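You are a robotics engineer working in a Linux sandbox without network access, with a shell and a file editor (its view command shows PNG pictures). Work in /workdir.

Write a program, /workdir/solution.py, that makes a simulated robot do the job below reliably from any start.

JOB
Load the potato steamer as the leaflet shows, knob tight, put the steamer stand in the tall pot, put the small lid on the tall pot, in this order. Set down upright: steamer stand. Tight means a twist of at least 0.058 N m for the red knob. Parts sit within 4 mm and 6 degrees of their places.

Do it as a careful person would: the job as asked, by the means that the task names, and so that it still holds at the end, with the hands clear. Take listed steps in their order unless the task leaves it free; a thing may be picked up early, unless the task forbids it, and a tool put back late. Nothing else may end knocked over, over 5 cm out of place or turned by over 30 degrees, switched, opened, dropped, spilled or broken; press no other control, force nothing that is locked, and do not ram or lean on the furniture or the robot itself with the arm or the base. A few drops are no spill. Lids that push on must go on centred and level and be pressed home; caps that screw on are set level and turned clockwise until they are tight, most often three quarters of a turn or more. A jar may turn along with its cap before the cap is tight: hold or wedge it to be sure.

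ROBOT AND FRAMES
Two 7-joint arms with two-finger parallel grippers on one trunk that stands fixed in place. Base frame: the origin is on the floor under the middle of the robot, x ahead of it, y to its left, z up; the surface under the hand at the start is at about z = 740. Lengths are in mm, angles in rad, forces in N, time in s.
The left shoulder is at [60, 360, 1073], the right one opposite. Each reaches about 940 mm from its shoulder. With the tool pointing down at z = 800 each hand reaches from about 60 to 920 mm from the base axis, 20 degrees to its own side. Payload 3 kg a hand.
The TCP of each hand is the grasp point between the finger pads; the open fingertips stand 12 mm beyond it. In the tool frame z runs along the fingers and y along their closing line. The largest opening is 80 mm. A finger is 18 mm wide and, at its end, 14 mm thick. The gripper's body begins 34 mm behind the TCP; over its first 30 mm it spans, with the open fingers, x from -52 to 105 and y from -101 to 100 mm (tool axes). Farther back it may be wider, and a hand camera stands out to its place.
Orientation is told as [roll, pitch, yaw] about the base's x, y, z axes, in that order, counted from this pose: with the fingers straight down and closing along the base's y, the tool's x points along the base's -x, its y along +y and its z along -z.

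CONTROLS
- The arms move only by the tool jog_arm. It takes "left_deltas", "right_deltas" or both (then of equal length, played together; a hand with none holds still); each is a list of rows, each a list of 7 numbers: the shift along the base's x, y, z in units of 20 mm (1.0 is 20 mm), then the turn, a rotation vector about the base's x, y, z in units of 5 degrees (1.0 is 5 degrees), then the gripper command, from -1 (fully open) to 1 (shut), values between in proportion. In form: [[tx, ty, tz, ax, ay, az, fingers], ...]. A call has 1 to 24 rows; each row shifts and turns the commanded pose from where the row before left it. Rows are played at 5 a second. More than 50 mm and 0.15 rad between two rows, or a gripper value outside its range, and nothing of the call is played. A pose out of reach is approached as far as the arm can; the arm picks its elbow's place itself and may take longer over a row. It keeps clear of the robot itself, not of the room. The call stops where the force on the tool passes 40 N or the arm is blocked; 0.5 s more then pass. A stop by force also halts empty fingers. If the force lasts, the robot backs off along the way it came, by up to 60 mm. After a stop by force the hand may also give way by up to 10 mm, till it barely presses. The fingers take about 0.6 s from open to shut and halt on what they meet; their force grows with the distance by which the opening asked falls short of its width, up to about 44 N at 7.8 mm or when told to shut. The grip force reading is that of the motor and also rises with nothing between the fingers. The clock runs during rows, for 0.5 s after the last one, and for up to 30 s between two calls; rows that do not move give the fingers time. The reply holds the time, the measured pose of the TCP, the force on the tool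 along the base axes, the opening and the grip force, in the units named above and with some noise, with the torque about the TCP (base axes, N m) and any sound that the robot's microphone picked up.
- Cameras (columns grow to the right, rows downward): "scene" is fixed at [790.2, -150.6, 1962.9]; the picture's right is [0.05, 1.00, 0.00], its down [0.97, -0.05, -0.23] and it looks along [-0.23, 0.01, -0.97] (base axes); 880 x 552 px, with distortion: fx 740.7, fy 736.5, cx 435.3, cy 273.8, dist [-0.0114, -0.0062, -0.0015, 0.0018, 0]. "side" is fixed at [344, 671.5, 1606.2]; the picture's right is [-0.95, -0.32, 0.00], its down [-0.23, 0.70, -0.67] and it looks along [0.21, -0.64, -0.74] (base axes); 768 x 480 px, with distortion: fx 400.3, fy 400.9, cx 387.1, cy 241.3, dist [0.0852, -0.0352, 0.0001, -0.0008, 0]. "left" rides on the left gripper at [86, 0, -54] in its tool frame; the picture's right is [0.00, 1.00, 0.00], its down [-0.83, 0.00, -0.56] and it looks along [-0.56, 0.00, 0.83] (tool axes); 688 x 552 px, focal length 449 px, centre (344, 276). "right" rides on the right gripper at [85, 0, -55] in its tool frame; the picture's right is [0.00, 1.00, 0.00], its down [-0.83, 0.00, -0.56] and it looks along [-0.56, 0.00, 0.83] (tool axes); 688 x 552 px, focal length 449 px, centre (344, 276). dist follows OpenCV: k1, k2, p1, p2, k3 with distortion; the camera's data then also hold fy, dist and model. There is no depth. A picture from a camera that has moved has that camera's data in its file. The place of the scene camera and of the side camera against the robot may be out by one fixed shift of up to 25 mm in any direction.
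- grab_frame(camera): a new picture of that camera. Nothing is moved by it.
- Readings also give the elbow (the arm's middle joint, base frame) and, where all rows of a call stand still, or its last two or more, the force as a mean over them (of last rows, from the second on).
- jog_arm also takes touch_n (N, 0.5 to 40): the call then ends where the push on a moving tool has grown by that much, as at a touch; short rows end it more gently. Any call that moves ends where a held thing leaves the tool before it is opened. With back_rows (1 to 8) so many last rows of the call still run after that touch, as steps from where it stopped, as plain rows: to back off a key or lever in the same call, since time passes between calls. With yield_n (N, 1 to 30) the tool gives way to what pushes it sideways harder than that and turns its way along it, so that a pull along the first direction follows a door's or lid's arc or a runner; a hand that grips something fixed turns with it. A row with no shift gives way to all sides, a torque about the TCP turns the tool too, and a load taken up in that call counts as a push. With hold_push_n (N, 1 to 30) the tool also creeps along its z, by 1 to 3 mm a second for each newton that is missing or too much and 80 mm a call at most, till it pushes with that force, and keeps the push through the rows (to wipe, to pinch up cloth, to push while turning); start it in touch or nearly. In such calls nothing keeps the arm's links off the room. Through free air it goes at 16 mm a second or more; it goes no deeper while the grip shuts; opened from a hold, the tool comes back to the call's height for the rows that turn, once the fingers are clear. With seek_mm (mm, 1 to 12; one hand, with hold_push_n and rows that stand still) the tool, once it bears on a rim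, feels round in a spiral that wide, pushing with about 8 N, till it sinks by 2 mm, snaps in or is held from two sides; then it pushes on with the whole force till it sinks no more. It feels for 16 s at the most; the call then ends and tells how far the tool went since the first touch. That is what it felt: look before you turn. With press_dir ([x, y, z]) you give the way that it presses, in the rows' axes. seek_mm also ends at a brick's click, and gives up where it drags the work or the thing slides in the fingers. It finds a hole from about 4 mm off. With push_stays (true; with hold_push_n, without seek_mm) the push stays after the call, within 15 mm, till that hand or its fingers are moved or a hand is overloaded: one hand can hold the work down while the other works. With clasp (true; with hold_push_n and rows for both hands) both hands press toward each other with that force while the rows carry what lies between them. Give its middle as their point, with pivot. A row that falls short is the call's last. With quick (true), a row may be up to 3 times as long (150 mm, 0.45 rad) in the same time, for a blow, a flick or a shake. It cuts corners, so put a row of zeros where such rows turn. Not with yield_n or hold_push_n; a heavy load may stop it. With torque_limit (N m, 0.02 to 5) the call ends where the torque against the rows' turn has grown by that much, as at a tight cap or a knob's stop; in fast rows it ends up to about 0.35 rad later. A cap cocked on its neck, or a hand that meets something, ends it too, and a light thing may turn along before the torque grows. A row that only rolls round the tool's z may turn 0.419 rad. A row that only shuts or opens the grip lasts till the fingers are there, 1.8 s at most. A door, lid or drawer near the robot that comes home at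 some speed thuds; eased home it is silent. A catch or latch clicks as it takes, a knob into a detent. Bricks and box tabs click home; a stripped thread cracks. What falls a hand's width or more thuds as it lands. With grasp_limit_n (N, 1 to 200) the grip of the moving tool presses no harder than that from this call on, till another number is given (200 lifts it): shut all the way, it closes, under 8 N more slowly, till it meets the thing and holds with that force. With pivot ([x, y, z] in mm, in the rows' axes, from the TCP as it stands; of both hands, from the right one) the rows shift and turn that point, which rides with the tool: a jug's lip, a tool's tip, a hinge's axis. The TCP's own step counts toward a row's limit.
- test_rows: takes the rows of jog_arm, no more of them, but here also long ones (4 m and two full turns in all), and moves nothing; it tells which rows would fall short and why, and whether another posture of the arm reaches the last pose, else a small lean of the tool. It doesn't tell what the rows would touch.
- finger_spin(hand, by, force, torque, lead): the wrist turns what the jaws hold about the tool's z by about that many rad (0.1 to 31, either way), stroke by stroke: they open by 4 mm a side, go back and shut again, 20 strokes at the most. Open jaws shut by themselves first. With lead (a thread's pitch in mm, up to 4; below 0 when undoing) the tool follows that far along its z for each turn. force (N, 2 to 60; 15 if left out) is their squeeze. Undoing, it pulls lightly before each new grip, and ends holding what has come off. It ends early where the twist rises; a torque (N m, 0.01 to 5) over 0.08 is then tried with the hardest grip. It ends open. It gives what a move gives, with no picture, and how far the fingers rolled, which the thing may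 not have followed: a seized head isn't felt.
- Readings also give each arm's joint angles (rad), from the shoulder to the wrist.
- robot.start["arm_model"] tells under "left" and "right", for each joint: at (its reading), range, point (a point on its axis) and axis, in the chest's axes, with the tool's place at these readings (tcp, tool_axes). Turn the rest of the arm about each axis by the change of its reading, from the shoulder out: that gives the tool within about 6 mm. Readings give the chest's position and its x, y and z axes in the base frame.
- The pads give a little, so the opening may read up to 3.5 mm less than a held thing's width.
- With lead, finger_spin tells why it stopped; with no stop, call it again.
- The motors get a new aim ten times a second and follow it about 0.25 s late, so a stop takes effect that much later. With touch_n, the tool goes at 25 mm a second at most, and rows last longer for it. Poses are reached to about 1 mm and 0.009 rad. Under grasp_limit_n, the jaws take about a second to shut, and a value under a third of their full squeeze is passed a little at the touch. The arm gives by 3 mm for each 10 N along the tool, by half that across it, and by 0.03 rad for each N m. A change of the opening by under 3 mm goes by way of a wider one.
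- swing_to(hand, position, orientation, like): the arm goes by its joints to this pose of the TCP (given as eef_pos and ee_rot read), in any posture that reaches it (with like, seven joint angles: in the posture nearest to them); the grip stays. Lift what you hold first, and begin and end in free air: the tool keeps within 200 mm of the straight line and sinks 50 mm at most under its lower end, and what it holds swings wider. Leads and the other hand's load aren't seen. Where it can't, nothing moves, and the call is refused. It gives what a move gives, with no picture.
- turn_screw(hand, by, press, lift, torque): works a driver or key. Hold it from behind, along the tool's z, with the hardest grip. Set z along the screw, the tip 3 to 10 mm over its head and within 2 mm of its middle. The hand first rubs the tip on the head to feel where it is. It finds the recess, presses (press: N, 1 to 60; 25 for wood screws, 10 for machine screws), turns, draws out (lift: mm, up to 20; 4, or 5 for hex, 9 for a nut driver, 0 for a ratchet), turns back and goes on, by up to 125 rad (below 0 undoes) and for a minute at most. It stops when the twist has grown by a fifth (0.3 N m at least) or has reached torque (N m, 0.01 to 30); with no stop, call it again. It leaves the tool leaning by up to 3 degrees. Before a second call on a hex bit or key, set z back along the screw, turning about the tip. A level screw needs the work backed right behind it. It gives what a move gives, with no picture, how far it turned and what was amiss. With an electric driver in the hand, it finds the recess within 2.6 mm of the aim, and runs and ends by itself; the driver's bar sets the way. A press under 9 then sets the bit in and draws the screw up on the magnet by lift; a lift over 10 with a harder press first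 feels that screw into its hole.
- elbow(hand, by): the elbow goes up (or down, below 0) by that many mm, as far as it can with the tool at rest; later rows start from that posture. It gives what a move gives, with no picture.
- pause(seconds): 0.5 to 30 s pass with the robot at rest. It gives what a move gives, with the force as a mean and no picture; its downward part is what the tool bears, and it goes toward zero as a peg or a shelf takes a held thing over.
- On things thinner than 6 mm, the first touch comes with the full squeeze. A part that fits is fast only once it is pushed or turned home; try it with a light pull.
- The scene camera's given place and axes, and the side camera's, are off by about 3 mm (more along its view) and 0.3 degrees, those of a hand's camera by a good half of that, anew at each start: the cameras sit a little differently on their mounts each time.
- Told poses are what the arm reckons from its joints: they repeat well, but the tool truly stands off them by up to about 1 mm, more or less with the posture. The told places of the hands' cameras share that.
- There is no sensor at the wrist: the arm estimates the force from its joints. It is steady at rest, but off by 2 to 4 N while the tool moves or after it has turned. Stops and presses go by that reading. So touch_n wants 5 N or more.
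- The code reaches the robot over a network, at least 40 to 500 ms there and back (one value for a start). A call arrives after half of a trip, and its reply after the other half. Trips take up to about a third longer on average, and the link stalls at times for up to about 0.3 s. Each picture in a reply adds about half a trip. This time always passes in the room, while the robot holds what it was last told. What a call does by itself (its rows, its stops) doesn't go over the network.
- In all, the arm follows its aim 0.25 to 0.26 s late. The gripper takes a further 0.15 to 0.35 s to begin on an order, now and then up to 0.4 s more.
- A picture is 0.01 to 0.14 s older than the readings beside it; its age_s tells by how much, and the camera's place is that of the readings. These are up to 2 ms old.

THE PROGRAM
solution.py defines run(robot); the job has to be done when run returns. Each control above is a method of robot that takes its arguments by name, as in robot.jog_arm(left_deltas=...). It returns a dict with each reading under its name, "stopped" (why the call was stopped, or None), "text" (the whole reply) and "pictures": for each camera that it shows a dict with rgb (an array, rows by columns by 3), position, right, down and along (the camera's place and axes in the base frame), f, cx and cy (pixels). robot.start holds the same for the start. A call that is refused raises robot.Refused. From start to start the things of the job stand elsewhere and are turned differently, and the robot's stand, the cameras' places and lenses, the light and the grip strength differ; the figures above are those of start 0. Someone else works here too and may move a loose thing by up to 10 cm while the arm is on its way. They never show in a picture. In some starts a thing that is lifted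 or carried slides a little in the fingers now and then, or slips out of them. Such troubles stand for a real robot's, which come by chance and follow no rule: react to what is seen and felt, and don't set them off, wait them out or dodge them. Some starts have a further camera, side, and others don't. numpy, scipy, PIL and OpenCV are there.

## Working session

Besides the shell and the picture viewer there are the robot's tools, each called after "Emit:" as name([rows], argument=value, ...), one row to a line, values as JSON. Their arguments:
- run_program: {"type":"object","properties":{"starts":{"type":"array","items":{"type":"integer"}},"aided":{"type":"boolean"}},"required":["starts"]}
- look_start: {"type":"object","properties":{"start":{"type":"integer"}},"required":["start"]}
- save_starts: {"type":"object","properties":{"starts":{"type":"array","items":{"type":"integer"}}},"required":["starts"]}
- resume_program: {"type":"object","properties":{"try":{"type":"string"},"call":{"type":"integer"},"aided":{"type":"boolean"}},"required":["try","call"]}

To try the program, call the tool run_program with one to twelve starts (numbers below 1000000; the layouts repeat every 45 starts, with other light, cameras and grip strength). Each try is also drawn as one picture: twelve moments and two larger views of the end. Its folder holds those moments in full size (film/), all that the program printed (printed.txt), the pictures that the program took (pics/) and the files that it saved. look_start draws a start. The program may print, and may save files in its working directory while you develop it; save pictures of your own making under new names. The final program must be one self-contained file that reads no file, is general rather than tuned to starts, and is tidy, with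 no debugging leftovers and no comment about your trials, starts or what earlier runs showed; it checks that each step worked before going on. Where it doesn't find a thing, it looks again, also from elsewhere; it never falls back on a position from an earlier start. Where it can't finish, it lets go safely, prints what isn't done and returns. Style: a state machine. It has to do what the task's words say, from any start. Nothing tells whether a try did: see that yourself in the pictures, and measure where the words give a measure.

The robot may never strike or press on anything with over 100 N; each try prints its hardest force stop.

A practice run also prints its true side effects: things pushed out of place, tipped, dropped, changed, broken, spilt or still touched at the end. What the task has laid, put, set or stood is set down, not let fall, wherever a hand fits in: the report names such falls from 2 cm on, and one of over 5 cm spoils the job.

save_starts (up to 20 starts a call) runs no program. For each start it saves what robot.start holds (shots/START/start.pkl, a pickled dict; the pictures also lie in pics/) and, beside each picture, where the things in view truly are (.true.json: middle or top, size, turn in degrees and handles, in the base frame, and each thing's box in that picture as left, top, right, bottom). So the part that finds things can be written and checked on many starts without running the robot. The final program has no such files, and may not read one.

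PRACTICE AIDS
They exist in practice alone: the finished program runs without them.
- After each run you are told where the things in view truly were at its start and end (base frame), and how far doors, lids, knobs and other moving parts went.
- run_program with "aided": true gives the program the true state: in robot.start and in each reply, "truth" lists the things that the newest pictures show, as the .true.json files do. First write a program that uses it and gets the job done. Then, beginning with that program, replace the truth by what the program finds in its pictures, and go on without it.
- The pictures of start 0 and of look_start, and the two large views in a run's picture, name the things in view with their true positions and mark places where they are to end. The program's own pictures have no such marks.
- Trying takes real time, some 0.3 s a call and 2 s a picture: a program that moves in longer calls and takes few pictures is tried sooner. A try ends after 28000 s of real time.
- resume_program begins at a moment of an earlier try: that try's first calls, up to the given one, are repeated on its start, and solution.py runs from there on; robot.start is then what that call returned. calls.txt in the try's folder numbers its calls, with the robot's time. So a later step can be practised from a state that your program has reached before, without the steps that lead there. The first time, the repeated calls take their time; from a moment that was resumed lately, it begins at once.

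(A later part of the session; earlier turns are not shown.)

```bash
cd /workdir && cat dev/p1_head.py dev/p4_job.py
```

```text
"""Load the potato steamer, put it in the tall pot and put the lid on.

A state machine (class Job) runs the steps. Everything is found with the two hand
cameras (View and the find_* functions), and each grasp is chosen from many hand
attitudes by reach and by clearance (the plan_* functions).
Lengths are in mm and angles in degrees, in the robot's base frame.
"""
from collections import Counter
from contextlib import suppress
from dataclasses import dataclass, field, replace
from enum import Enum
from functools import lru_cache
from itertools import product

import cv2
import numpy as np
from scipy import ndimage
from scipy.optimize import least_squares
from scipy.spatial.transform import Rotation

HANDS = ("left", "right")
UP = np.array([0.0, 0.0, 1.0])

# Sizes of the things; heights count from a thing's foot.
TABLE_Z = 740.0
TRAY_FLOOR, TRAY_RIM = 4.0, 12.0
BOSS_TOP, ROD_TOP = 20.0, 159.0
PLATE_RADIUS, PLATE_DISC, HUB_TOP, HUB_WIDTH = 72.5, 13.5, 42.0, 18.0
CUP_CIRCLE, CUP_RADIUS, CUP_SEAT = 43.0, 24.0, 16.5
POTATO_RADIUS, POTATO_MIDDLE = 15.5, 14.0
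KNOB_WIDTH, KNOB_MIDDLE, KNOB_OUTLINE_MIDDLE = 29.0, 16.0, 13.3
KNOB_TRAVEL, THREAD_PITCH, TIGHT_TORQUE = 6.0, 1.0, 0.058
POT_RADIUS, POT_FLOOR, POT_TOP = 94.0, 4.0, 168.0
HANDLE_REACH, HANDLE_HEIGHT = 126.0, 146.0
LID_RADIUS, LID_SINK, LID_KNOB_MIDDLE, LID_KNOB_WIDTH = 97.4, 6.0, 57.0, 39.0
TIERS = 3

# Level circles that show as edges: x, y, height, radius.
CUP_ANGLES = np.array([0.0, 120.0, 240.0])
CUP_RINGS = [(CUP_CIRCLE * np.cos(a), CUP_CIRCLE * np.sin(a), PLATE_DISC, CUP_RADIUS)
             for a in np.radians(CUP_ANGLES)]
HUB_RINGS = [(0, 0, HUB_TOP, HUB_WIDTH / 2), (0, 0, HUB_TOP, 3.6)]
PLATE_RINGS = [(0, 0, PLATE_DISC, PLATE_RADIUS)] + CUP_RINGS
STAND_RINGS = [(0, 0, 2.5, 60.0)]
POT_RINGS = [(0, 0, POT_TOP, POT_RADIUS), (0, 0, POT_TOP, 91.0)]
LID_RINGS = [(0, 0, 4.5, LID_RADIUS), (0, 0, 13.5, 85.0)]

# The hand, in tool axes. Pad edges run clockwise round the dark pad as the camera
# sees it, with y counted from the pad's face.
CAMERA_PLACE = np.array([85.0, 0.0, -54.1])
CAMERA_AXES = np.array([[0, 1, 0], [-0.8272, 0, -0.5619], [-0.5619, 0, 0.8272]])
CAMERA_LEAN = 34.2
PAD_EDGES = np.array([
    [[8.7, -8.0, 11.0], [8.7, -0.5, 11.0]],
    [[-8.7, 0.1, 2.0], [-8.7, 0.1, -3.5]],
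    [[-8.7, -0.5, -4.2], [-8.7, -7.7, -4.2]],
    [[-7.0, -8.25, -4.2], [7.0, -7.85, -4.6]],
    [[8.7, -9.25, -3.5], [8.7, -9.25, 9.5]],
])


def turn(axis, degrees):
    return Rotation.from_euler(axis, degrees, degrees=True).as_matrix()


def heading(degrees):
    """Level unit vector(s) in the given direction."""
    a = np.radians(degrees)
    return np.stack([np.cos(a), np.sin(a), np.zeros_like(a)], axis=-1)


def unit(vector):
    return vector / np.linalg.norm(vector, axis=-1, keepdims=True)


def wrap(angle, period=360.0):
    return (angle + period / 2) % period - period / 2


def apart(a, b):
    """Level distance between points."""
    return np.linalg.norm(np.asarray(a)[..., :2] - np.asarray(b)[..., :2], axis=-1)


def at_height(point, z):
    return np.array([point[0], point[1], z], float)


def dot(a, b):
    return (a * b).sum(axis=-1, keepdims=True)


def tier_foot(tier):
    """Height of a plate's foot over the stand's foot; the lowest tier is 1."""
    return BOSS_TOP + (tier - 1) * HUB_TOP


class Setback(Exception):
    """A step did not go as it should have."""


# --------------------------------------------------------------------- the job

PARK = {"left": np.array([370.0, 560, 1200, 0, 0, 30]), "right": np.array([390.0, -345, 1300, 0, 0, 0])}
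# Lookouts: how far short of the leaflet, y of the left and of the right hand, tilt.
LOOKOUTS = [(290, 370, -100, 28), (290, 90, -350, 28), (150, 90, -350, 18), (150, 370, -110, 18),
            (260, 230, -230, 28), (130, 240, -220, 22), (330, 480, 0, 30), (200, 0, -360, 30)]
LEAST_LOOKOUTS, LOOKOUT_Z = 4, 1130.0
PLATE_CARRY_Z, LID_CARRY_Z, STAND_CARRY_Z = 1000.0, 1020.0, 1105.0
HUB_GRIP, PLATE_OPENING, PLATE_TILTS = HUB_TOP - 4.0, 50.0, (45, 42)
ROD_ROOM = 97.0
FIRST_CUP_YAW = 180.0
POTATO_DEPTH, POTATO_OPENING, POTATO_FORCE = 7.5, 50.0, 25.0
POTATO_TILTS = (0, 15, -15, -22, 25, 35)
KNOB_DEPTH, KNOB_OPENING = 6.0, 46.0
KNOB_SEARCH = [(0, 0), (-1.8, 0), (1.8, 0), (-0.9, 1.6), (0.9, -1.6), (0.9, 1.6), (-0.9, -1.6),
               (-3.6, 0), (3.6, 0), (-2.7, 1.6), (2.7, -1.6), (2.7, 1.6), (-2.7, -1.6)]
STROKE_ROWS, STROKE_STEP = 12, 22.3
LIGHT_PRESS, FIRM_PRESS = 2.0, 4.0
PLACE_TOLERANCE, TURN_TOLERANCE = 2.8, 3.5
MOST_SETBACKS, MOST_STEPS = 5, 200


class State(Enum):
    """Each state is run by the method of Job that has its name."""
    SURVEY = "look over the table"
    CALIBRATE = "true up the cameras"
    INSPECT_STAND = "check what is on the stand"
    TAKE_PLATE = "take a plate"
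    THREAD_PLATE = "put the plate on the rod"
    ALIGN_PLATE = "turn the top plate so that its cups are over those below"
    TAKE_POTATO = "take a potato"
    SEAT_POTATO = "put the potato in a cup"
    CENTRE_POTATO = "shift a potato to the middle of its cup"
    FREE_KNOB = "move the knob to where it can be gripped from above"
    TAKE_KNOB = "take the knob"
    SET_KNOB = "set the knob on the rod"
    TIGHTEN_KNOB = "tighten the knob"
    TAKE_STAND = "take the stand"
    LOWER_STAND = "put the stand in the pot"
    INSPECT_POT = "check the stand in the pot"
    TAKE_LID = "take the lid"
    SET_LID = "put the lid on the pot"
    INSPECT_LID = "check the lid on the pot"
    RECOVER = "put back what is held and rise"
    GIVE_UP = "set down what could not be put back"
    FINISH = "take the hands away"


def first_of(sightings, name):
    if not sightings:
        raise Setback(f"the {name} is not where it was expected")
    return sightings[0]


@lru_cache(maxsize=128)
def all_in(view, find, z):
    """What a finder makes out anywhere in a picture, on one level."""
    return find(view, view.on_level(view.centre, z), 420)


def distinct(sightings, spacing):
    """The best sighting of each thing; first those that the most pictures agree on."""
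    kept = []
    for thing in sorted(sightings, key=lambda thing: -thing.score):
        same = [other for other in kept if apart(thing.place, other.place) <= spacing]
        if not same:
            kept.append(replace(thing))
        elif apart(thing.place, same[0].place) < 12:
            same[0].score += thing.score
    return sorted(kept, key=lambda thing: -thing.score)


def drum(foot, radius, heights, axes=np.eye(3)):
    """Points that span a cylinder."""
    return np.vstack([foot + (radius * heading(np.arange(0, 360, 15)) + height * UP) @ axes.T for height in heights])


class Job:
    def __init__(self, robot):
        self.robot = robot
        self.scene = Scene()
        self.arms = Arms(robot, self.scene)
        self.hand = "left"
        self.plan = None
        self.held = None
        self.failed_plans, self.free_places = [], []
        self.stray = self.lowest_plate = None
        self.wood = {}
        self.calibrated = False
        self.knob_turned = 0.0
        self.knob_set = self.knob_tight = self.stand_in_pot = self.lid_on = False
        self.setbacks, self.touch_ups = Counter(), Counter()

    def run(self):
        state = State.SURVEY
        for _ in range(MOST_STEPS):
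            if state is State.FINISH or self.setbacks[self.progress()] > MOST_SETBACKS:
                break
            state = self.step(state)
        if state is not State.FINISH:
            self.step(State.RECOVER)
            self.step(State.GIVE_UP)
        self.step(State.FINISH)

    def step(self, state):
        try:
            return getattr(self, state.name.lower())()
        except (Setback, self.robot.Refused) as trouble:
            print(f"Could not {state.value}: {trouble}.")
            self.setbacks[self.progress()] += 1
            self.failed_plans += [self.plan] if self.plan else []
            return State.RECOVER

    def potatoes_left(self):
        return len(CUP_ANGLES) * (TIERS - self.scene.tiers) + len(self.scene.empty_cups)

    def progress(self):
        return self.scene.tiers, self.potatoes_left(), self.knob_tight, self.stand_in_pot

    def may_touch_up(self):
        """A thing that is a little off its place is set right a few times at the most."""
        self.touch_ups[self.progress()] += 1
        return self.touch_ups[self.progress()] <= 3

    # ------------------------------------------------------------ shared moves

    def plan_transfer(self, source, target, tilts, hands=HANDS, **turning):
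        starts = {hand: self.arms.pose(hand) for hand in hands}
        return plan_transfer(source, target, tilts, starts, self.failed_plans, **turning)

    def park(self, hand):
        if abs(self.arms.pose(hand) - PARK[hand]).max() > 20:
            self.arms.travel(hand, PARK[hand])

    def use(self, hand):
        """Work with this hand from now on, with the other one out of its way."""
        self.hand = hand
        self.park(HANDS[hand == "left"])

    def look_at(self, point, distance, yaw=None):
        yaw = self.arms.pose(self.hand)[5] if yaw is None else yaw
        self.arms.travel(self.hand, plan_look(self.hand, yaw, point, distance, self.scene.posts()))
        return self.arms.look(self.hand)

    def approach(self, plan, hover):
        self.plan = plan
        self.use(plan.hand)
        self.arms.opening[self.hand] = plan.opening
        self.arms.travel(self.hand, raised(plan.take, hover))

    def take(self, thing, name, plan_for, find, hover, width, force=FULL_FORCE):
        """Go over a thing, look at it again from close by or, if it is hidden there, from above, and grip it."""
        plan = plan_for(thing)
        for _ in range(4):
            if plan.cost >= BARRED:
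                raise Setback(f"the hand does not fit at the {name}")
            self.approach(plan, hover)
            from_close_by = find(self.arms.look(self.hand), thing.place, 20)
            sightings = from_close_by or find(self.look_at(plan.take[:3], 280), thing.place, 20)
            vars(thing).update(vars(first_of(sightings, name)))
            before, plan = plan, plan_for(thing)
            if plan.cost < BARRED and plan.hand == before.hand and np.allclose(plan.take[3:], before.take[3:]):
                break
        else:
            raise Setback(f"the looks at the {name} disagree")
        self.plan = plan
        if not from_close_by:
            self.approach(plan, hover)
        self.arms.move({self.hand: [raised(plan.take, 40), raised(plan.take, 22)]})
        self.arms.feel(self.hand, plan.take, stride=5)
        if self.arms.pose(self.hand)[2] > plan.take[2] + 2.5:
            raise Setback(f"the fingers met something beside the {name}")
        self.arms.grip(self.hand, width, force)
        pose = self.arms.pose(self.hand)
        self.held = thing.seen_from(pose[:3], tool_axes(pose))

    def lower(self, pose, slow_from, beyond, force=8.0):
        """Bring the held thing down to a pose, slowly at the end. Gives the height left over."""
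        self.arms.move({self.hand: [raised(pose, slow_from + 15), raised(pose, slow_from)]})
        self.arms.feel(self.hand, raised(pose, -beyond), force)
        return self.arms.pose(self.hand)[2] - pose[2]

    def nudge(self, plan, width):
        """Grip a thing on the stand softly, and shift or turn it a little without lifting it."""
        if plan.cost < BARRED:
            self.approach(plan, 30)
            if self.lower(plan.take, 15, 0) < 3:
                self.arms.grip(self.hand, width, SOFT_FORCE)
                self.arms.move({self.hand: np.linspace(plan.take, plan.leave, 6)[1:]})
            self.let_go()
        return State.INSPECT_STAND

    def let_go(self, height=TRAVEL_Z):
        self.arms.let_go(self.hand, self.plan.opening, height)

    def on_ground(self, find, middle):
        """Wraps a finder of small things so that it also tells their height and the rims round them."""
        def find_with_ground(view, near, reach):
            things = find(view, near, reach)
            for thing in things:
                ground, thing.rims = read_ground(view, thing.place, self.wood[self.hand])
                thing.place = view.on_level(view.pixel(thing.place), ground + middle)
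            return things
        return find_with_ground

    def confirm_stand(self, view):
        """Make sure that the stand is where it was, and note how it stands now."""
        scene = self.scene
        seen = first_of(find_stand(view, scene.stand.place, 12, scene.tiers), "stand")
        twist = wrap(seen.yaw - scene.stand.yaw, 120)
        if scene.empty_cups and abs(twist) > 15:
            raise Setback("the stand has turned")
        scene.stand = replace(seen, axes=turn("z", scene.stand.yaw + twist))

    # ----------------------------------------------------------------- looking

    def survey(self):
        scene, views = self.scene, []
        for count, (short, left_y, right_y, tilt) in enumerate(LOOKOUTS, 1):
            self.arms.opening = dict.fromkeys(HANDS, WIDE_OPEN)
            goals = {hand: pose_at((np.clip(scene.back - short, 400, 670), y, LOOKOUT_Z), tilt, 0)
                     for hand, y in zip(HANDS, (left_y, right_y))}
            self.arms.move({hand: plan_way(hand, self.arms.pose(hand), goal, TRAVEL_Z, scene.posts())
                            for hand, goal in goals.items()})
            for hand in HANDS:
                self.arms.straighten(hand)
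                view = self.arms.look(hand)
                if hand not in self.wood:
                    self.wood[hand] = wood_warmth(view)
                    self.arms.camera_error[hand] = calibrate_on_pads([view])
                    view.correct(self.arms.camera_error[hand])
                views.append(view)
            if count >= LEAST_LOOKOUTS or not self.calibrated:
                missing = self.take_stock(views)
            if count >= LEAST_LOOKOUTS and not missing:
                break
        if {"stand", "pot", "lid"} & set(missing):
            raise Setback("not found: " + ", ".join(missing))
        if not self.calibrated:
            return State.CALIBRATE
        if self.stand_in_pot:
            return State.TAKE_LID
        return State.INSPECT_POT if scene.stand.place[2] > TABLE_Z + 4 else State.INSPECT_STAND

    def take_stock(self, views):
        """Note where the things are in these pictures. Gives the names of those that are missing."""
        scene = self.scene

        def everywhere(find, z, spacing):
            return distinct([thing for view in views for thing in all_in(view, find, z)], spacing)

        def best(things):
            return things[0] if things else None

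        lid_on_pot = self.stand_in_pot and best(everywhere(find_lid, TABLE_Z + POT_TOP - LID_SINK, 100))
        scene.lid = lid_on_pot or best(everywhere(find_lid, TABLE_Z, 100))
        if not lid_on_pot:
            scene.pot = best(everywhere(find_pot, TABLE_Z, 100))
        stand_found = self.stand_in_pot or self.recognise_stand(views, everywhere)
< truncated lines 361-540 >
...otato(self, potato):
        plans = [self.plan_transfer(self.potato_spot(potato), self.cup_spot(angle), POTATO_TILTS)
                 for angle in self.scene.empty_cups]
        return min(plans, key=lambda plan: plan.cost)

    def take_potato(self):
        """Those that a tall stack would make hard to reach go first."""
        def ease_later(potato):
            spot = self.potato_spot(potato, TIERS)
            return -min(spot.costs(hand, tilt, YAWS).min() for hand, tilt in product(HANDS, POTATO_TILTS))

        scene = self.scene
        potatoes = sorted(scene.potatoes[:self.potatoes_left()], key=ease_later)
        easiest = first_of(potatoes[::-1], "potato")
        potato = next((potato for potato in potatoes if self.plan_potato(potato).cost < 8), easiest)
        self.take(potato, "potato", self.plan_potato, self.on_ground(find_potatoes, POTATO_MIDDLE), 70,
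                  2 * POTATO_RADIUS, POTATO_FORCE)
        scene.potatoes = [other for other in scene.potatoes if other is not potato]
        return State.SEAT_POTATO

    def seat_potato(self):
        scene, leave = self.scene, self.plan.leave
        angle = min(scene.empty_cups, key=lambda angle: apart(self.cup_spot(angle).point, leave))
        lookout = pose_at(at_height(leave, max(TRAVEL_Z, leave[2] + 120)), max(leave[4], 0), leave[5])
        self.arms.travel(self.hand, within_reach(self.hand, lookout))
        view = self.arms.look(self.hand)
        view.hide(drum(view.tcp, 19, (-10, 20), view.tool))
        self.confirm_stand(view)
        pose = self.cup_spot(angle).pose(*leave[4:])
        self.arms.move({self.hand: [at_z(pose, TRAVEL_Z - 10), raised(pose, 30)]})
        if self.lower(pose, 12, 0) > 5:
            raise Setback("the potato met something over its cup")
        self.let_go()
        scene.empty_cups.remove(angle)
        return State.INSPECT_STAND

    def centre_potato(self):
        angle, potato = self.stray
        cup = self.cup_spot(angle)
        source = replace(cup, point=at_height(potato.place, cup.point[2]))
        return self.nudge(self.plan_transfer(source, cup, POTATO_TILTS, period=1000), 2 * POTATO_RADIUS)

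    # -------------------------------------------------------------------- knob

    def knob_spot(self, knob, tiers=None):
        return Spot(knob.place, KNOB_DEPTH, KNOB_OPENING, self.scene.posts(knob, tiers=tiers), knob.rims)

    def rod_spot(self, stand_place, height):
        """The knob's place on the rod, that high over where it is tight."""
        middle = stand_place + (tier_foot(TIERS + 1) + height + KNOB_MIDDLE) * UP
        return Spot(middle, KNOB_DEPTH, KNOB_OPENING, self.scene.posts(self.scene.stand, self.scene.pot))

    def plan_knob(self, knob):
        return self.plan_transfer(self.knob_spot(knob, TIERS), self.rod_spot(self.scene.stand.place, KNOB_TRAVEL), (0,))

    def better_knob_place(self):
        """Where a plate has made room for a knob that is hard to grip from above, if anywhere."""
        cost = self.plan_knob(self.scene.knob).cost if self.scene.knob and self.free_places else 0
        if cost < 4:
            return None
        aside = min((Thing(place + KNOB_MIDDLE * UP) for place in self.free_places), key=lambda knob: self.plan_knob(knob).cost)
        return aside if self.plan_knob(aside).cost < cost - 2 else None

    def free_knob(self):
        aside = self.better_knob_place()

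        def plan_for(knob):
            return self.plan_transfer(self.knob_spot(knob), self.knob_spot(aside), (0, 12, -12, -22, 22, 32))

        self.take(self.scene.knob, "knob", plan_for, self.on_ground(find_knobs, KNOB_MIDDLE), 70, KNOB_WIDTH)
        self.arms.travel(self.hand, raised(self.plan.leave, 60))
        self.lower(self.plan.leave, 15, 5)
        self.let_go()
        self.scene.knob = aside
        return State.INSPECT_STAND

    def take_knob(self):
        if not self.scene.knob:
            raise Setback("the knob is not to be seen")
        self.take(self.scene.knob, "knob", self.plan_knob, self.on_ground(find_knobs, KNOB_MIDDLE), 70, KNOB_WIDTH)
        self.scene.knob = None
        return State.SET_KNOB

    def stroke_yaw(self):
        """The yaw from which the wrist has a whole clockwise stroke before it."""
        return bearing(self.hand, self.scene.stand.place) + SIDE[self.hand] * SPIN_MIDDLE + STROKE_ROWS * STROKE_STEP / 2

    def knob_height(self, view):
        """Height of the middle of the knob that is between the upright fingers."""
        sightings = [knob for depth in (6, 12, 0) for knob in find_knobs(view, view.tcp - depth * UP, 25)]
        sight = first_of(sightings, "knob").place - view.eye
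        outline = view.eye[2] + sight[2] * apart(view.tcp, view.eye) / np.linalg.norm(sight[:2])
        return outline + KNOB_MIDDLE - KNOB_OUTLINE_MIDDLE

    def set_knob(self):
        """Set the knob down, and hop round a little while it lands on the rod's top."""
        scene, arms, hand = self.scene, self.arms, self.hand
        yaw = self.stroke_yaw()
        arms.travel(hand, raised(self.rod_spot(scene.stand.place, KNOB_TRAVEL).pose(0, yaw), 70))
        view = arms.look(hand)
        in_hand = np.array([self.held.place[0], 0, view.tcp[2] - self.knob_height(view)])
        view.hide(drum(view.tcp, 17, (-8, in_hand[2] + KNOB_MIDDLE), view.tool))
        self.confirm_stand(view)
        for aside in KNOB_SEARCH:
            pose = pose_at(self.rod_spot(scene.stand.place, KNOB_TRAVEL).point, 0, yaw, in_hand + (*aside, 0))
            arms.move({hand: [raised(pose, 18)]})
            arms.move({hand: [raised(pose, 12)]})
            if not arms.feel(hand, raised(pose, -7), 6, 2):
                break
            if abs(arms.pose(hand)[2] - pose[2]) < 3.5:
                self.press(FIRM_PRESS)
                self.knob_set, self.knob_turned = True, 0.0
                return State.TIGHTEN_KNOB
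        raise Setback("the knob does not go onto the rod")

    def press(self, depth):
        """Grip hard and hold the stand down on the table, so that it neither rocks nor rises."""
        self.arms.play({self.hand: [self.arms.row(self.hand, -depth / 3 * UP)] * 3}, grasp_limit_n=FULL_FORCE)

    def turn_knob(self, rows, step):
        """Turn clockwise, and follow the thread down."""
        self.knob_turned += rows * step
        self.arms.play({self.hand: [self.arms.row(self.hand, -THREAD_PITCH * step / 360 * UP, -step * UP)] * rows})

    def turning_spot(self, stand_place):
        return self.rod_spot(stand_place, max(KNOB_TRAVEL - THREAD_PITCH * self.knob_turned / 360, 0) - 2)

    def plan_turning(self, stand):
        return self.plan_transfer(self.turning_spot(stand.place), self.turning_spot(stand.place), (0,))

    def grip_knob_anew(self, press):
        """Open, wind the wrist back, and grip the knob softly about the rod's axis."""
        scene, arms, hand = self.scene, self.arms, self.hand
        arms.let_go(hand, KNOB_OPENING)
        self.confirm_stand(arms.look(hand))
        here = arms.pose(hand)
        axis = scene.stand.place if apart(here, scene.stand.place) > 1.2 else at_height(here, TABLE_Z)
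        change = self.turning_spot(axis).pose(0, self.stroke_yaw()) - here
        arms.play({hand: [arms.row(hand, change[:3] / 13, change[5] / 13 * UP)] * 13})
        arms.grip(hand, KNOB_WIDTH, SOFT_FORCE)
        self.press(press)

    def snug_knob(self):
        """Turn slowly until the stand has to follow the knob, and let go. Gives the twist that this took."""
        scene, arms, hand = self.scene, self.arms, self.hand
        self.confirm_stand(arms.look(hand))
        yaw, twists = scene.stand.yaw, []
        for _ in range(STROKE_ROWS):
            self.turn_knob(12, STROKE_STEP / 12)
            twist = arms.twist(hand)
            view = arms.look(hand)
            self.confirm_stand(view)
            if yaw - scene.stand.yaw > STROKE_STEP / 5:
                twists.append(twist)
            yaw = scene.stand.yaw
            if len(twists) == 2:
                if self.knob_height(view) > self.rod_spot(scene.stand.place, 3).point[2]:
                    raise Setback("the knob jams before it is down")
                self.press(LIGHT_PRESS)
                arms.let_go(hand, KNOB_OPENING)
                return np.mean(twists) - arms.twist(hand)
        return 0.0

    def tighten_knob(self):
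        """Run the knob down fast, and turn the rest of the way too slowly to shake the potatoes."""
        if not self.arms.held_width[self.hand]:
            self.take(self.scene.stand, "stand", self.plan_turning, find_full_stand, 80, KNOB_WIDTH, SOFT_FORCE)
        while self.knob_turned + STROKE_ROWS * STROKE_STEP < 360 * KNOB_TRAVEL / THREAD_PITCH:
            self.grip_knob_anew(FIRM_PRESS)
            self.turn_knob(STROKE_ROWS, STROKE_STEP)
        for press in np.linspace(LIGHT_PRESS, FIRM_PRESS, 5):
            self.grip_knob_anew(press)
            twist = self.snug_knob()
            if twist > 1.5 * TIGHT_TORQUE:
                print(f"The knob is tight, with a twist of about {twist:.2f} N m.")
                self.knob_tight = True
                self.let_go()
                return State.INSPECT_STAND
        raise Setback("the knob does not get tight")

    # ----------------------------------------------------------- stand and lid

    def pot_spot(self):
        return self.rod_spot(at_height(self.scene.pot.place, TABLE_Z + POT_FLOOR), -3)

    def plan_stand(self, stand):
        return self.plan_transfer(self.rod_spot(stand.place, -3), self.pot_spot(), (0, 8, -8, 16, -16, -22), ["right"])

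    def take_stand(self):
        scene = self.scene
        self.use("right")
        view = self.look_at(scene.pot.place + POT_TOP * UP, 270, 0)
        scene.pot = first_of(find_pot(view, scene.pot.place, 20), "pot")
        self.take(scene.stand, "stand", self.plan_stand, find_full_stand, 80, KNOB_WIDTH, SOFT_FORCE)
        self.arms.grip("right", KNOB_WIDTH)
        self.arms.move({"right": [raised(self.plan.take, 8)]}, 2)
        return State.LOWER_STAND

    def lower_stand(self):
        scene, arms = self.scene, self.arms
        if apart(scene.stand.place, scene.pot.place) > POT_RADIUS:
            arms.travel("right", at_z(self.plan.leave, STAND_CARRY_Z), STAND_CARRY_Z, 20)
            self.watch_pot()
            pose = self.pot_spot().pose(*self.plan.leave[4:])
            arms.move({"right": [at_z(pose, STAND_CARRY_Z - 10)]})
        else:
            pose = self.plan.leave
            arms.move({"right": [raised(pose, 8)]}, 2)
        arms.feel("right", raised(pose, -3), 10, 5)
        if arms.pose("right")[2] > pose[2] + 15:
            raise Setback("the stand met something on its way into the pot")
        self.let_go()
        scene.stand.place = at_height(scene.pot.place, TABLE_Z + POT_FLOOR)
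        return State.INSPECT_POT

    def watch_pot(self):
        """The load hides the pot from the hand that bears it, so the other hand looks."""
        scene, arms = self.scene, self.arms
        rim = scene.pot.place + POT_TOP * UP
        arms.travel("left", within_reach("left", pose_at(rim, -12, -75, CAMERA_PLACE + 600 * CAMERA_AXES[2])))
        view = arms.look("left")
        self.park("left")
        view.hide(drum(arms.pose("right")[:3], PLATE_RADIUS, (-135, 0)))
        first_of(find_pot(view, scene.pot.place, 8), "pot")

    def inspect_pot(self):
        scene = self.scene
        self.use("right")
        view = self.look_at(scene.pot.place + POT_TOP * UP, 270, 0)
        scene.pot = first_of(find_pot(view, scene.pot.place, 20), "pot")
        scene.stand = first_of(find_full_stand(view, at_height(scene.pot.place, TABLE_Z + POT_FLOOR), 22), "stand")
        if (apart(scene.stand.place, scene.pot.place) > PLACE_TOLERANCE or scene.stand.slant > 5) and self.may_touch_up():
            return State.TAKE_STAND
        self.stand_in_pot = True
        return State.TAKE_LID

    def lid_spot(self, foot):
        return Spot(foot + LID_KNOB_MIDDLE * UP, 3, 62, self.scene.posts(self.scene.lid))

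    def lid_seat(self):
        return at_height(self.scene.pot.place, TABLE_Z + POT_TOP - LID_SINK)

    def plan_lid(self, lid):
        source = self.lid_spot(lid.place + LID_KNOB_MIDDLE * (lid.axes[:, 2] - UP))
        return self.plan_transfer(source, self.lid_spot(self.lid_seat()), (0, 10, -10, 20, -20), ["right"])

    def take_lid(self):
        self.take(self.scene.lid, "lid", self.plan_lid, find_lid, 130, LID_KNOB_WIDTH)
        return State.SET_LID

    def set_lid(self):
        scene, arms = self.scene, self.arms
        arms.travel("right", raised(self.plan.leave, 100), LID_CARRY_Z, 30)
        view = arms.look("right")
        view.hide(drum(view.tcp, 22, (-8, 28), view.tool))
        scene.pot = first_of(find_pot(view, scene.pot.place, 12), "pot")
        if self.lower(self.lid_spot(self.lid_seat()).pose(*self.plan.leave[4:]), 20, 5) > 15:
            raise Setback("the lid met something over the pot")
        self.let_go(LID_CARRY_Z)
        scene.lid.place = self.lid_seat()
        return State.INSPECT_LID

    def inspect_lid(self):
        scene = self.scene
        view = self.look_at(scene.pot.place + POT_TOP * UP, 270, 0)
        scene.lid = first_of(find_lid(view, self.lid_seat(), 30), "lid")
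        if (np.linalg.norm(scene.lid.place - self.lid_seat()) > PLACE_TOLERANCE or scene.lid.slant > 3) and self.may_touch_up():
            return State.TAKE_LID
        self.lid_on = True
        return State.FINISH

    # ------------------------------------------------------------------ ending

    def recover(self):
        arms, hand = self.arms, self.hand
        self.use(hand)
        if arms.held_width[hand] and self.knob_tight == self.knob_set:
            height = max(PLATE_CARRY_Z, STAND_CARRY_Z * self.knob_tight)
            arms.travel(hand, raised(self.plan.take, 60), height, 25)
            self.lower(self.plan.take, 40, 3)
        here = arms.pose(hand)
        arms.let_go(hand, max(arms.opening[hand], min(arms.gap(hand) + 18, WIDE_OPEN)), max(TRAVEL_Z, min(here[2] + 60, LID_CARRY_Z)))
        self.park(hand)
        return State.SURVEY

    def give_up(self):
        if self.arms.held_width[self.hand]:
            self.arms.feel(self.hand, at_z(self.arms.pose(self.hand), TABLE_Z), stride=5)
            self.let_go()

    def finish(self):
        undone = {f"{TIERS - self.scene.tiers} plate(s) not on the stand": self.scene.tiers < TIERS,
                  f"{self.potatoes_left()} potato(es) not loaded": self.potatoes_left(),
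                  "knob not tight": not self.knob_tight, "stand not in the pot": not self.stand_in_pot,
                  "lid not on the pot": not self.lid_on}
        left = [text for text, so in undone.items() if so]
        print("Not done: " + ", ".join(left) + "." if left else "The steamer is loaded and in the pot, and the lid is on.")
        for hand in HANDS:
            self.park(hand)


def run(robot):
    Job(robot).run()
```

```bash
cd /workdir && sed -n 255,445p dev/p4_job.py
```

```text
        lid_on_pot = self.stand_in_pot and best(everywhere(find_lid, TABLE_Z + POT_TOP - LID_SINK, 100))
        scene.lid = lid_on_pot or best(everywhere(find_lid, TABLE_Z, 100))
        if not lid_on_pot:
            scene.pot = best(everywhere(find_pot, TABLE_Z, 100))
        stand_found = self.stand_in_pot or self.recognise_stand(views, everywhere)
        scene.plates, scene.potatoes, scene.knob = [], [], None
        if stand_found and scene.tiers < TIERS:
            scene.plates = [plate for plate in everywhere(find_plates, TABLE_Z + TRAY_FLOOR, 100)
                            if all(apart(plate.place, thing.place) > 70 for thing in (scene.stand, scene.lid) if thing)]
        scene.widen()
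        if stand_found and self.potatoes_left():
            scene.potatoes = [potato for potato in everywhere(find_potatoes, TABLE_Z + 2 + POTATO_MIDDLE, 24)
                              if potato.place[0] < scene.back + 60 and not self.behind_stand(potato)]
        if stand_found and not self.knob_set:
            scene.knob = best(everywhere(find_knobs, TABLE_Z + 2 + KNOB_MIDDLE, 24))
        scene.widen()
        found = {"stand": stand_found, "pot": scene.pot, "lid": scene.lid, "knob": scene.knob or self.knob_set,
                 "plates": len(scene.plates) >= TIERS - scene.tiers, "potatoes": len(scene.potatoes) >= self.potatoes_left()}
        return [name for name, there in found.items() if not there]

    def recognise_stand(self, views, everywhere):
        """Find the stand near its last place or in the pot, with a plate more or less than thought."""
        scene = self.scene
        options = []
        if scene.stand and self.calibrated:
            places = [at_height(scene.stand.place, TABLE_Z)]
            if self.knob_tight and scene.pot:
                places = [place for place in places if apart(place, scene.pot.place) > POT_RADIUS]
                places.append(at_height(scene.pot.place, TABLE_Z + POT_FLOOR))
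            counts = [tiers for tiers in range(1, TIERS + 1) if abs(tiers - scene.tiers) <= (not self.knob_set)]
            options = [(stand, tiers) for view, place, tiers in product(views, places, counts)
                       for stand in find_stand(view, place, 130, tiers, 0.5)]
        if not options and scene.tiers <= 1:
            options = [(stand, 0) for stand in everywhere(find_bare_stand, TABLE_Z, 100)]
        if options:
            scene.stand, tiers = max(options, key=lambda option: option[0].score)
            if tiers != scene.tiers:
                scene.empty_cups = list(CUP_ANGLES) if tiers > scene.tiers else []
                scene.tiers = tiers
        return bool(options)

    def behind_stand(self, thing):
        """Whether the line of sight to a sighting passes through the plates on the stand."""
        stand, sight = self.scene.stand, thing.eye - thing.place
        heights = stand.place[2] + tier_foot(np.arange(self.scene.tiers) + 1) + CUP_SEAT
        return any(apart(thing.place + sight * (z - thing.place[2]) / sight[2], stand.place) < PLATE_RADIUS for z in heights)

    def calibrate(self):
        """Looks at the stand from opposite sides tell how each camera is turned on its mount."""
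        looks = []
        for hand, yaw in (("right", 0), ("left", -135), ("left", 45)):
            self.use(hand)
            view = self.look_at(self.scene.stand.place, 340, yaw)
            self.confirm_stand(view)
            looks.append((HANDS.index(hand), view, view.pixel(self.scene.stand.place)))
        errors = np.array([self.arms.camera_error[hand] for hand in HANDS])

        def misfit(x):
            errors[:, 3:5] = x[2:].reshape(2, 2)
            misses = []
            for index, view, pixel in looks:
                view.correct(errors[index])
                misses.append(view.on_level(pixel, TABLE_Z)[:2] - x[:2])
            return np.r_[np.ravel(misses), x[2:] / 10]

        fit = least_squares(misfit, np.r_[self.scene.stand.place[:2], np.zeros(4)])
        if abs(misfit(fit.x)).max() > 1.5:
            raise Setback("the stand moved between the looks")
        self.arms.camera_error = dict(zip(HANDS, errors))
        self.scene.stand.place = at_height(fit.x, TABLE_Z)
        self.calibrated = True
        return State.TAKE_PLATE

    def inspect_stand(self):
        """Look down on the stand, and choose the next step of the leaflet from what is there."""
        scene = self.scene
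        self.use(self.hand)
        top = scene.stand.place + max(tier_foot(scene.tiers) + PLATE_DISC, 0) * UP
        view = self.look_at(top, TRAVEL_Z + 95 - top[2])
        scene.stand = first_of(find_stand(view, scene.stand.place, 30, scene.tiers, 0.55), "stand")
        cups = dict(zip(CUP_ANGLES, read_cups(view, scene.stand, scene.tiers) if scene.tiers else []))
        expected, scene.empty_cups = scene.empty_cups, [angle for angle, (_, potato) in cups.items() if not potato]
        if len(scene.empty_cups) > len(expected):
            raise Setback("a potato is not in its cup")
        if not scene.empty_cups and not self.knob_set and TURN_TOLERANCE < abs(self.plate_twist()) < 25 and self.may_touch_up():
            return State.ALIGN_PLATE
        for angle, (seat, potato) in cups.items():
            if potato and apart(potato.place, seat) > PLACE_TOLERANCE and self.may_touch_up():
                self.stray = angle, potato
                return State.CENTRE_POTATO
        if self.better_knob_place():
            return State.FREE_KNOB
        if scene.empty_cups:
            return State.TAKE_POTATO
        if scene.tiers < TIERS:
            return State.TAKE_PLATE
        if not self.knob_set:
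            return State.TAKE_KNOB
        return State.TAKE_STAND if self.knob_tight else State.TIGHTEN_KNOB

    # ------------------------------------------------------------------ plates

    def hub_spot(self, tier):
        stand = self.scene.stand
        return Spot(stand.place + (tier_foot(tier) + HUB_GRIP) * UP, 0, PLATE_OPENING, self.scene.posts(stand))

    def plate_twist(self):
        """How far the top plate has to turn to stand like the lowest one."""
        stand, lowest = self.scene.stand, self.lowest_plate
        return wrap(lowest.yaw - stand.yaw, 120) if lowest and apart(lowest.place, stand.place) < 8 else 0.0

    def plan_plate(self, plate):
        """The hand leans far over, so that the rod can pass it; the cups end over those below."""
        scene = self.scene
        source = Spot(plate.place + HUB_GRIP * plate.axes[:, 2], 0, PLATE_OPENING, scene.posts(plate))
        twist = wrap((scene.stand.yaw if scene.tiers else FIRST_CUP_YAW) - plate.yaw, 120)
        return self.plan_transfer(source, self.hub_spot(scene.tiers + 1), PLATE_TILTS, twist=twist, period=120)

    def take_plate(self):
        scene = self.scene
        scene.plates.sort(key=lambda plate: self.plan_plate(plate).cost + apart(plate.place, scene.stand.place) / 100)
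        plate = first_of(scene.plates, "plate")
        self.take(plate, "plate", self.plan_plate, lambda *where: find_plates(*where, least=0.4), 140, HUB_WIDTH)
        self.held.place[1] -= (self.held.place + HUB_GRIP * self.held.axes[:, 2])[1]
        scene.plates = [other for other in scene.plates if other is not plate]
        if plate.slant < 2:
            self.free_places += list(plate.place + 25 * heading(np.arange(0, 360, 90)))
        return State.THREAD_PLATE

    def measure_held_plate(self, view):
        """Note how the plate lies in the fingers, which it may have slid or swung in."""
        fits = []
        for swing, slide in product((0, -5, 5), (0, -4)):
            guess = Thing(turn("y", swing) @ (self.held.place + slide * self.held.axes[:, 2]), 0, turn("y", swing) @ self.held.axes)
            fits.append(fit_rings(view, PLATE_RINGS + HUB_RINGS, guess.carried_by(view.tcp, view.tool), 10, 10, (14, 7, 4, 2)))
        plate = max(fits, key=lambda fit: fit.score)
        if plate.score < 0.2:
            raise Setback("the plate does not show in the fingers as it should")
        self.held = plate.seen_from(view.tcp, view.tool)
        view.hide(drum(plate.place, PLATE_RADIUS + 1, [PLATE_DISC], plate.axes))

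    def thread_plate(self):
        scene, arms, hand = self.scene, self.arms, self.hand
        for _ in range(3):
            lookout = pose_at(at_height(scene.stand.place, 1130), 12, self.plan.leave[5], CAMERA_PLACE)
            arms.travel(hand, within_reach(hand, lookout), PLATE_CARRY_Z)
            view = arms.look(hand)
            self.measure_held_plate(view)
            self.confirm_stand(view)
            yaw = self.held.carried_by(UP, tool_axes(self.plan.leave)).yaw
            if scene.tiers:
                yaw += wrap(scene.stand.yaw + self.plate_twist() - yaw, 120)
            foot = tier_foot(scene.tiers + 1)
            seated = self.held.pose_to_be(scene.stand.place + foot * UP, yaw, self.plan.leave[5])
            short = max(scene.stand.place[2] + ROD_TOP - ROD_ROOM - seated[2], -2)
            arms.move({hand: [raised(seated, ROD_TOP - foot + 50), raised(seated, ROD_TOP - foot + 12)]})
            arms.move({hand: [raised(seated, ROD_TOP - foot + 5)]})
            arms.feel(hand, raised(seated, short), stride=5)
            if arms.pose(hand)[2] < seated[2] + max(short, 0) + 3:
                self.let_go()
                if scene.tiers == 1:
                    self.lowest_plate = replace(scene.stand)
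                scene.tiers += 1
                scene.empty_cups = list(CUP_ANGLES)
                return State.INSPECT_STAND
            arms.move({hand: [at_z(arms.pose(hand), TRAVEL_Z)]}, 10)
        raise Setback("the plate does not go down the rod")

    def align_plate(self):
        hub = self.hub_spot(self.scene.tiers)
        return self.nudge(self.plan_transfer(hub, hub, PLATE_TILTS, twist=self.plate_twist(), period=1000), HUB_WIDTH)

    # ---------------------------------------------------------------- potatoes

    def cup_spot(self, angle):
        """The potato is let go a little over its seat, so that the fingertips stay off the plate."""
        scene = self.scene
        foot = scene.stand.place + tier_foot(scene.tiers) * UP
        seat = foot + (CUP_SEAT + 0.5) * UP + CUP_CIRCLE * heading(scene.stand.yaw + angle)
        return Spot(seat, POTATO_DEPTH, POTATO_OPENING, scene.posts(), floor=foot[2] + PLATE_DISC + 1)

    def potato_spot(self, potato, tiers=None):
        return Spot(potato.place, POTATO_DEPTH, POTATO_OPENING, self.scene.posts(potato, tiers=tiers), potato.rims)

    def plan_potato(self, potato):
        plans = [self.plan_transfer(self.potato_spot(potato), self.cup_spot(angle), POTATO_TILTS)
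                 for angle in self.scene.empty_cups]
        return min(plans, key=lambda plan: plan.cost)

    def take_potato(self):
        """Those that a tall stack would make hard to reach go first."""
```

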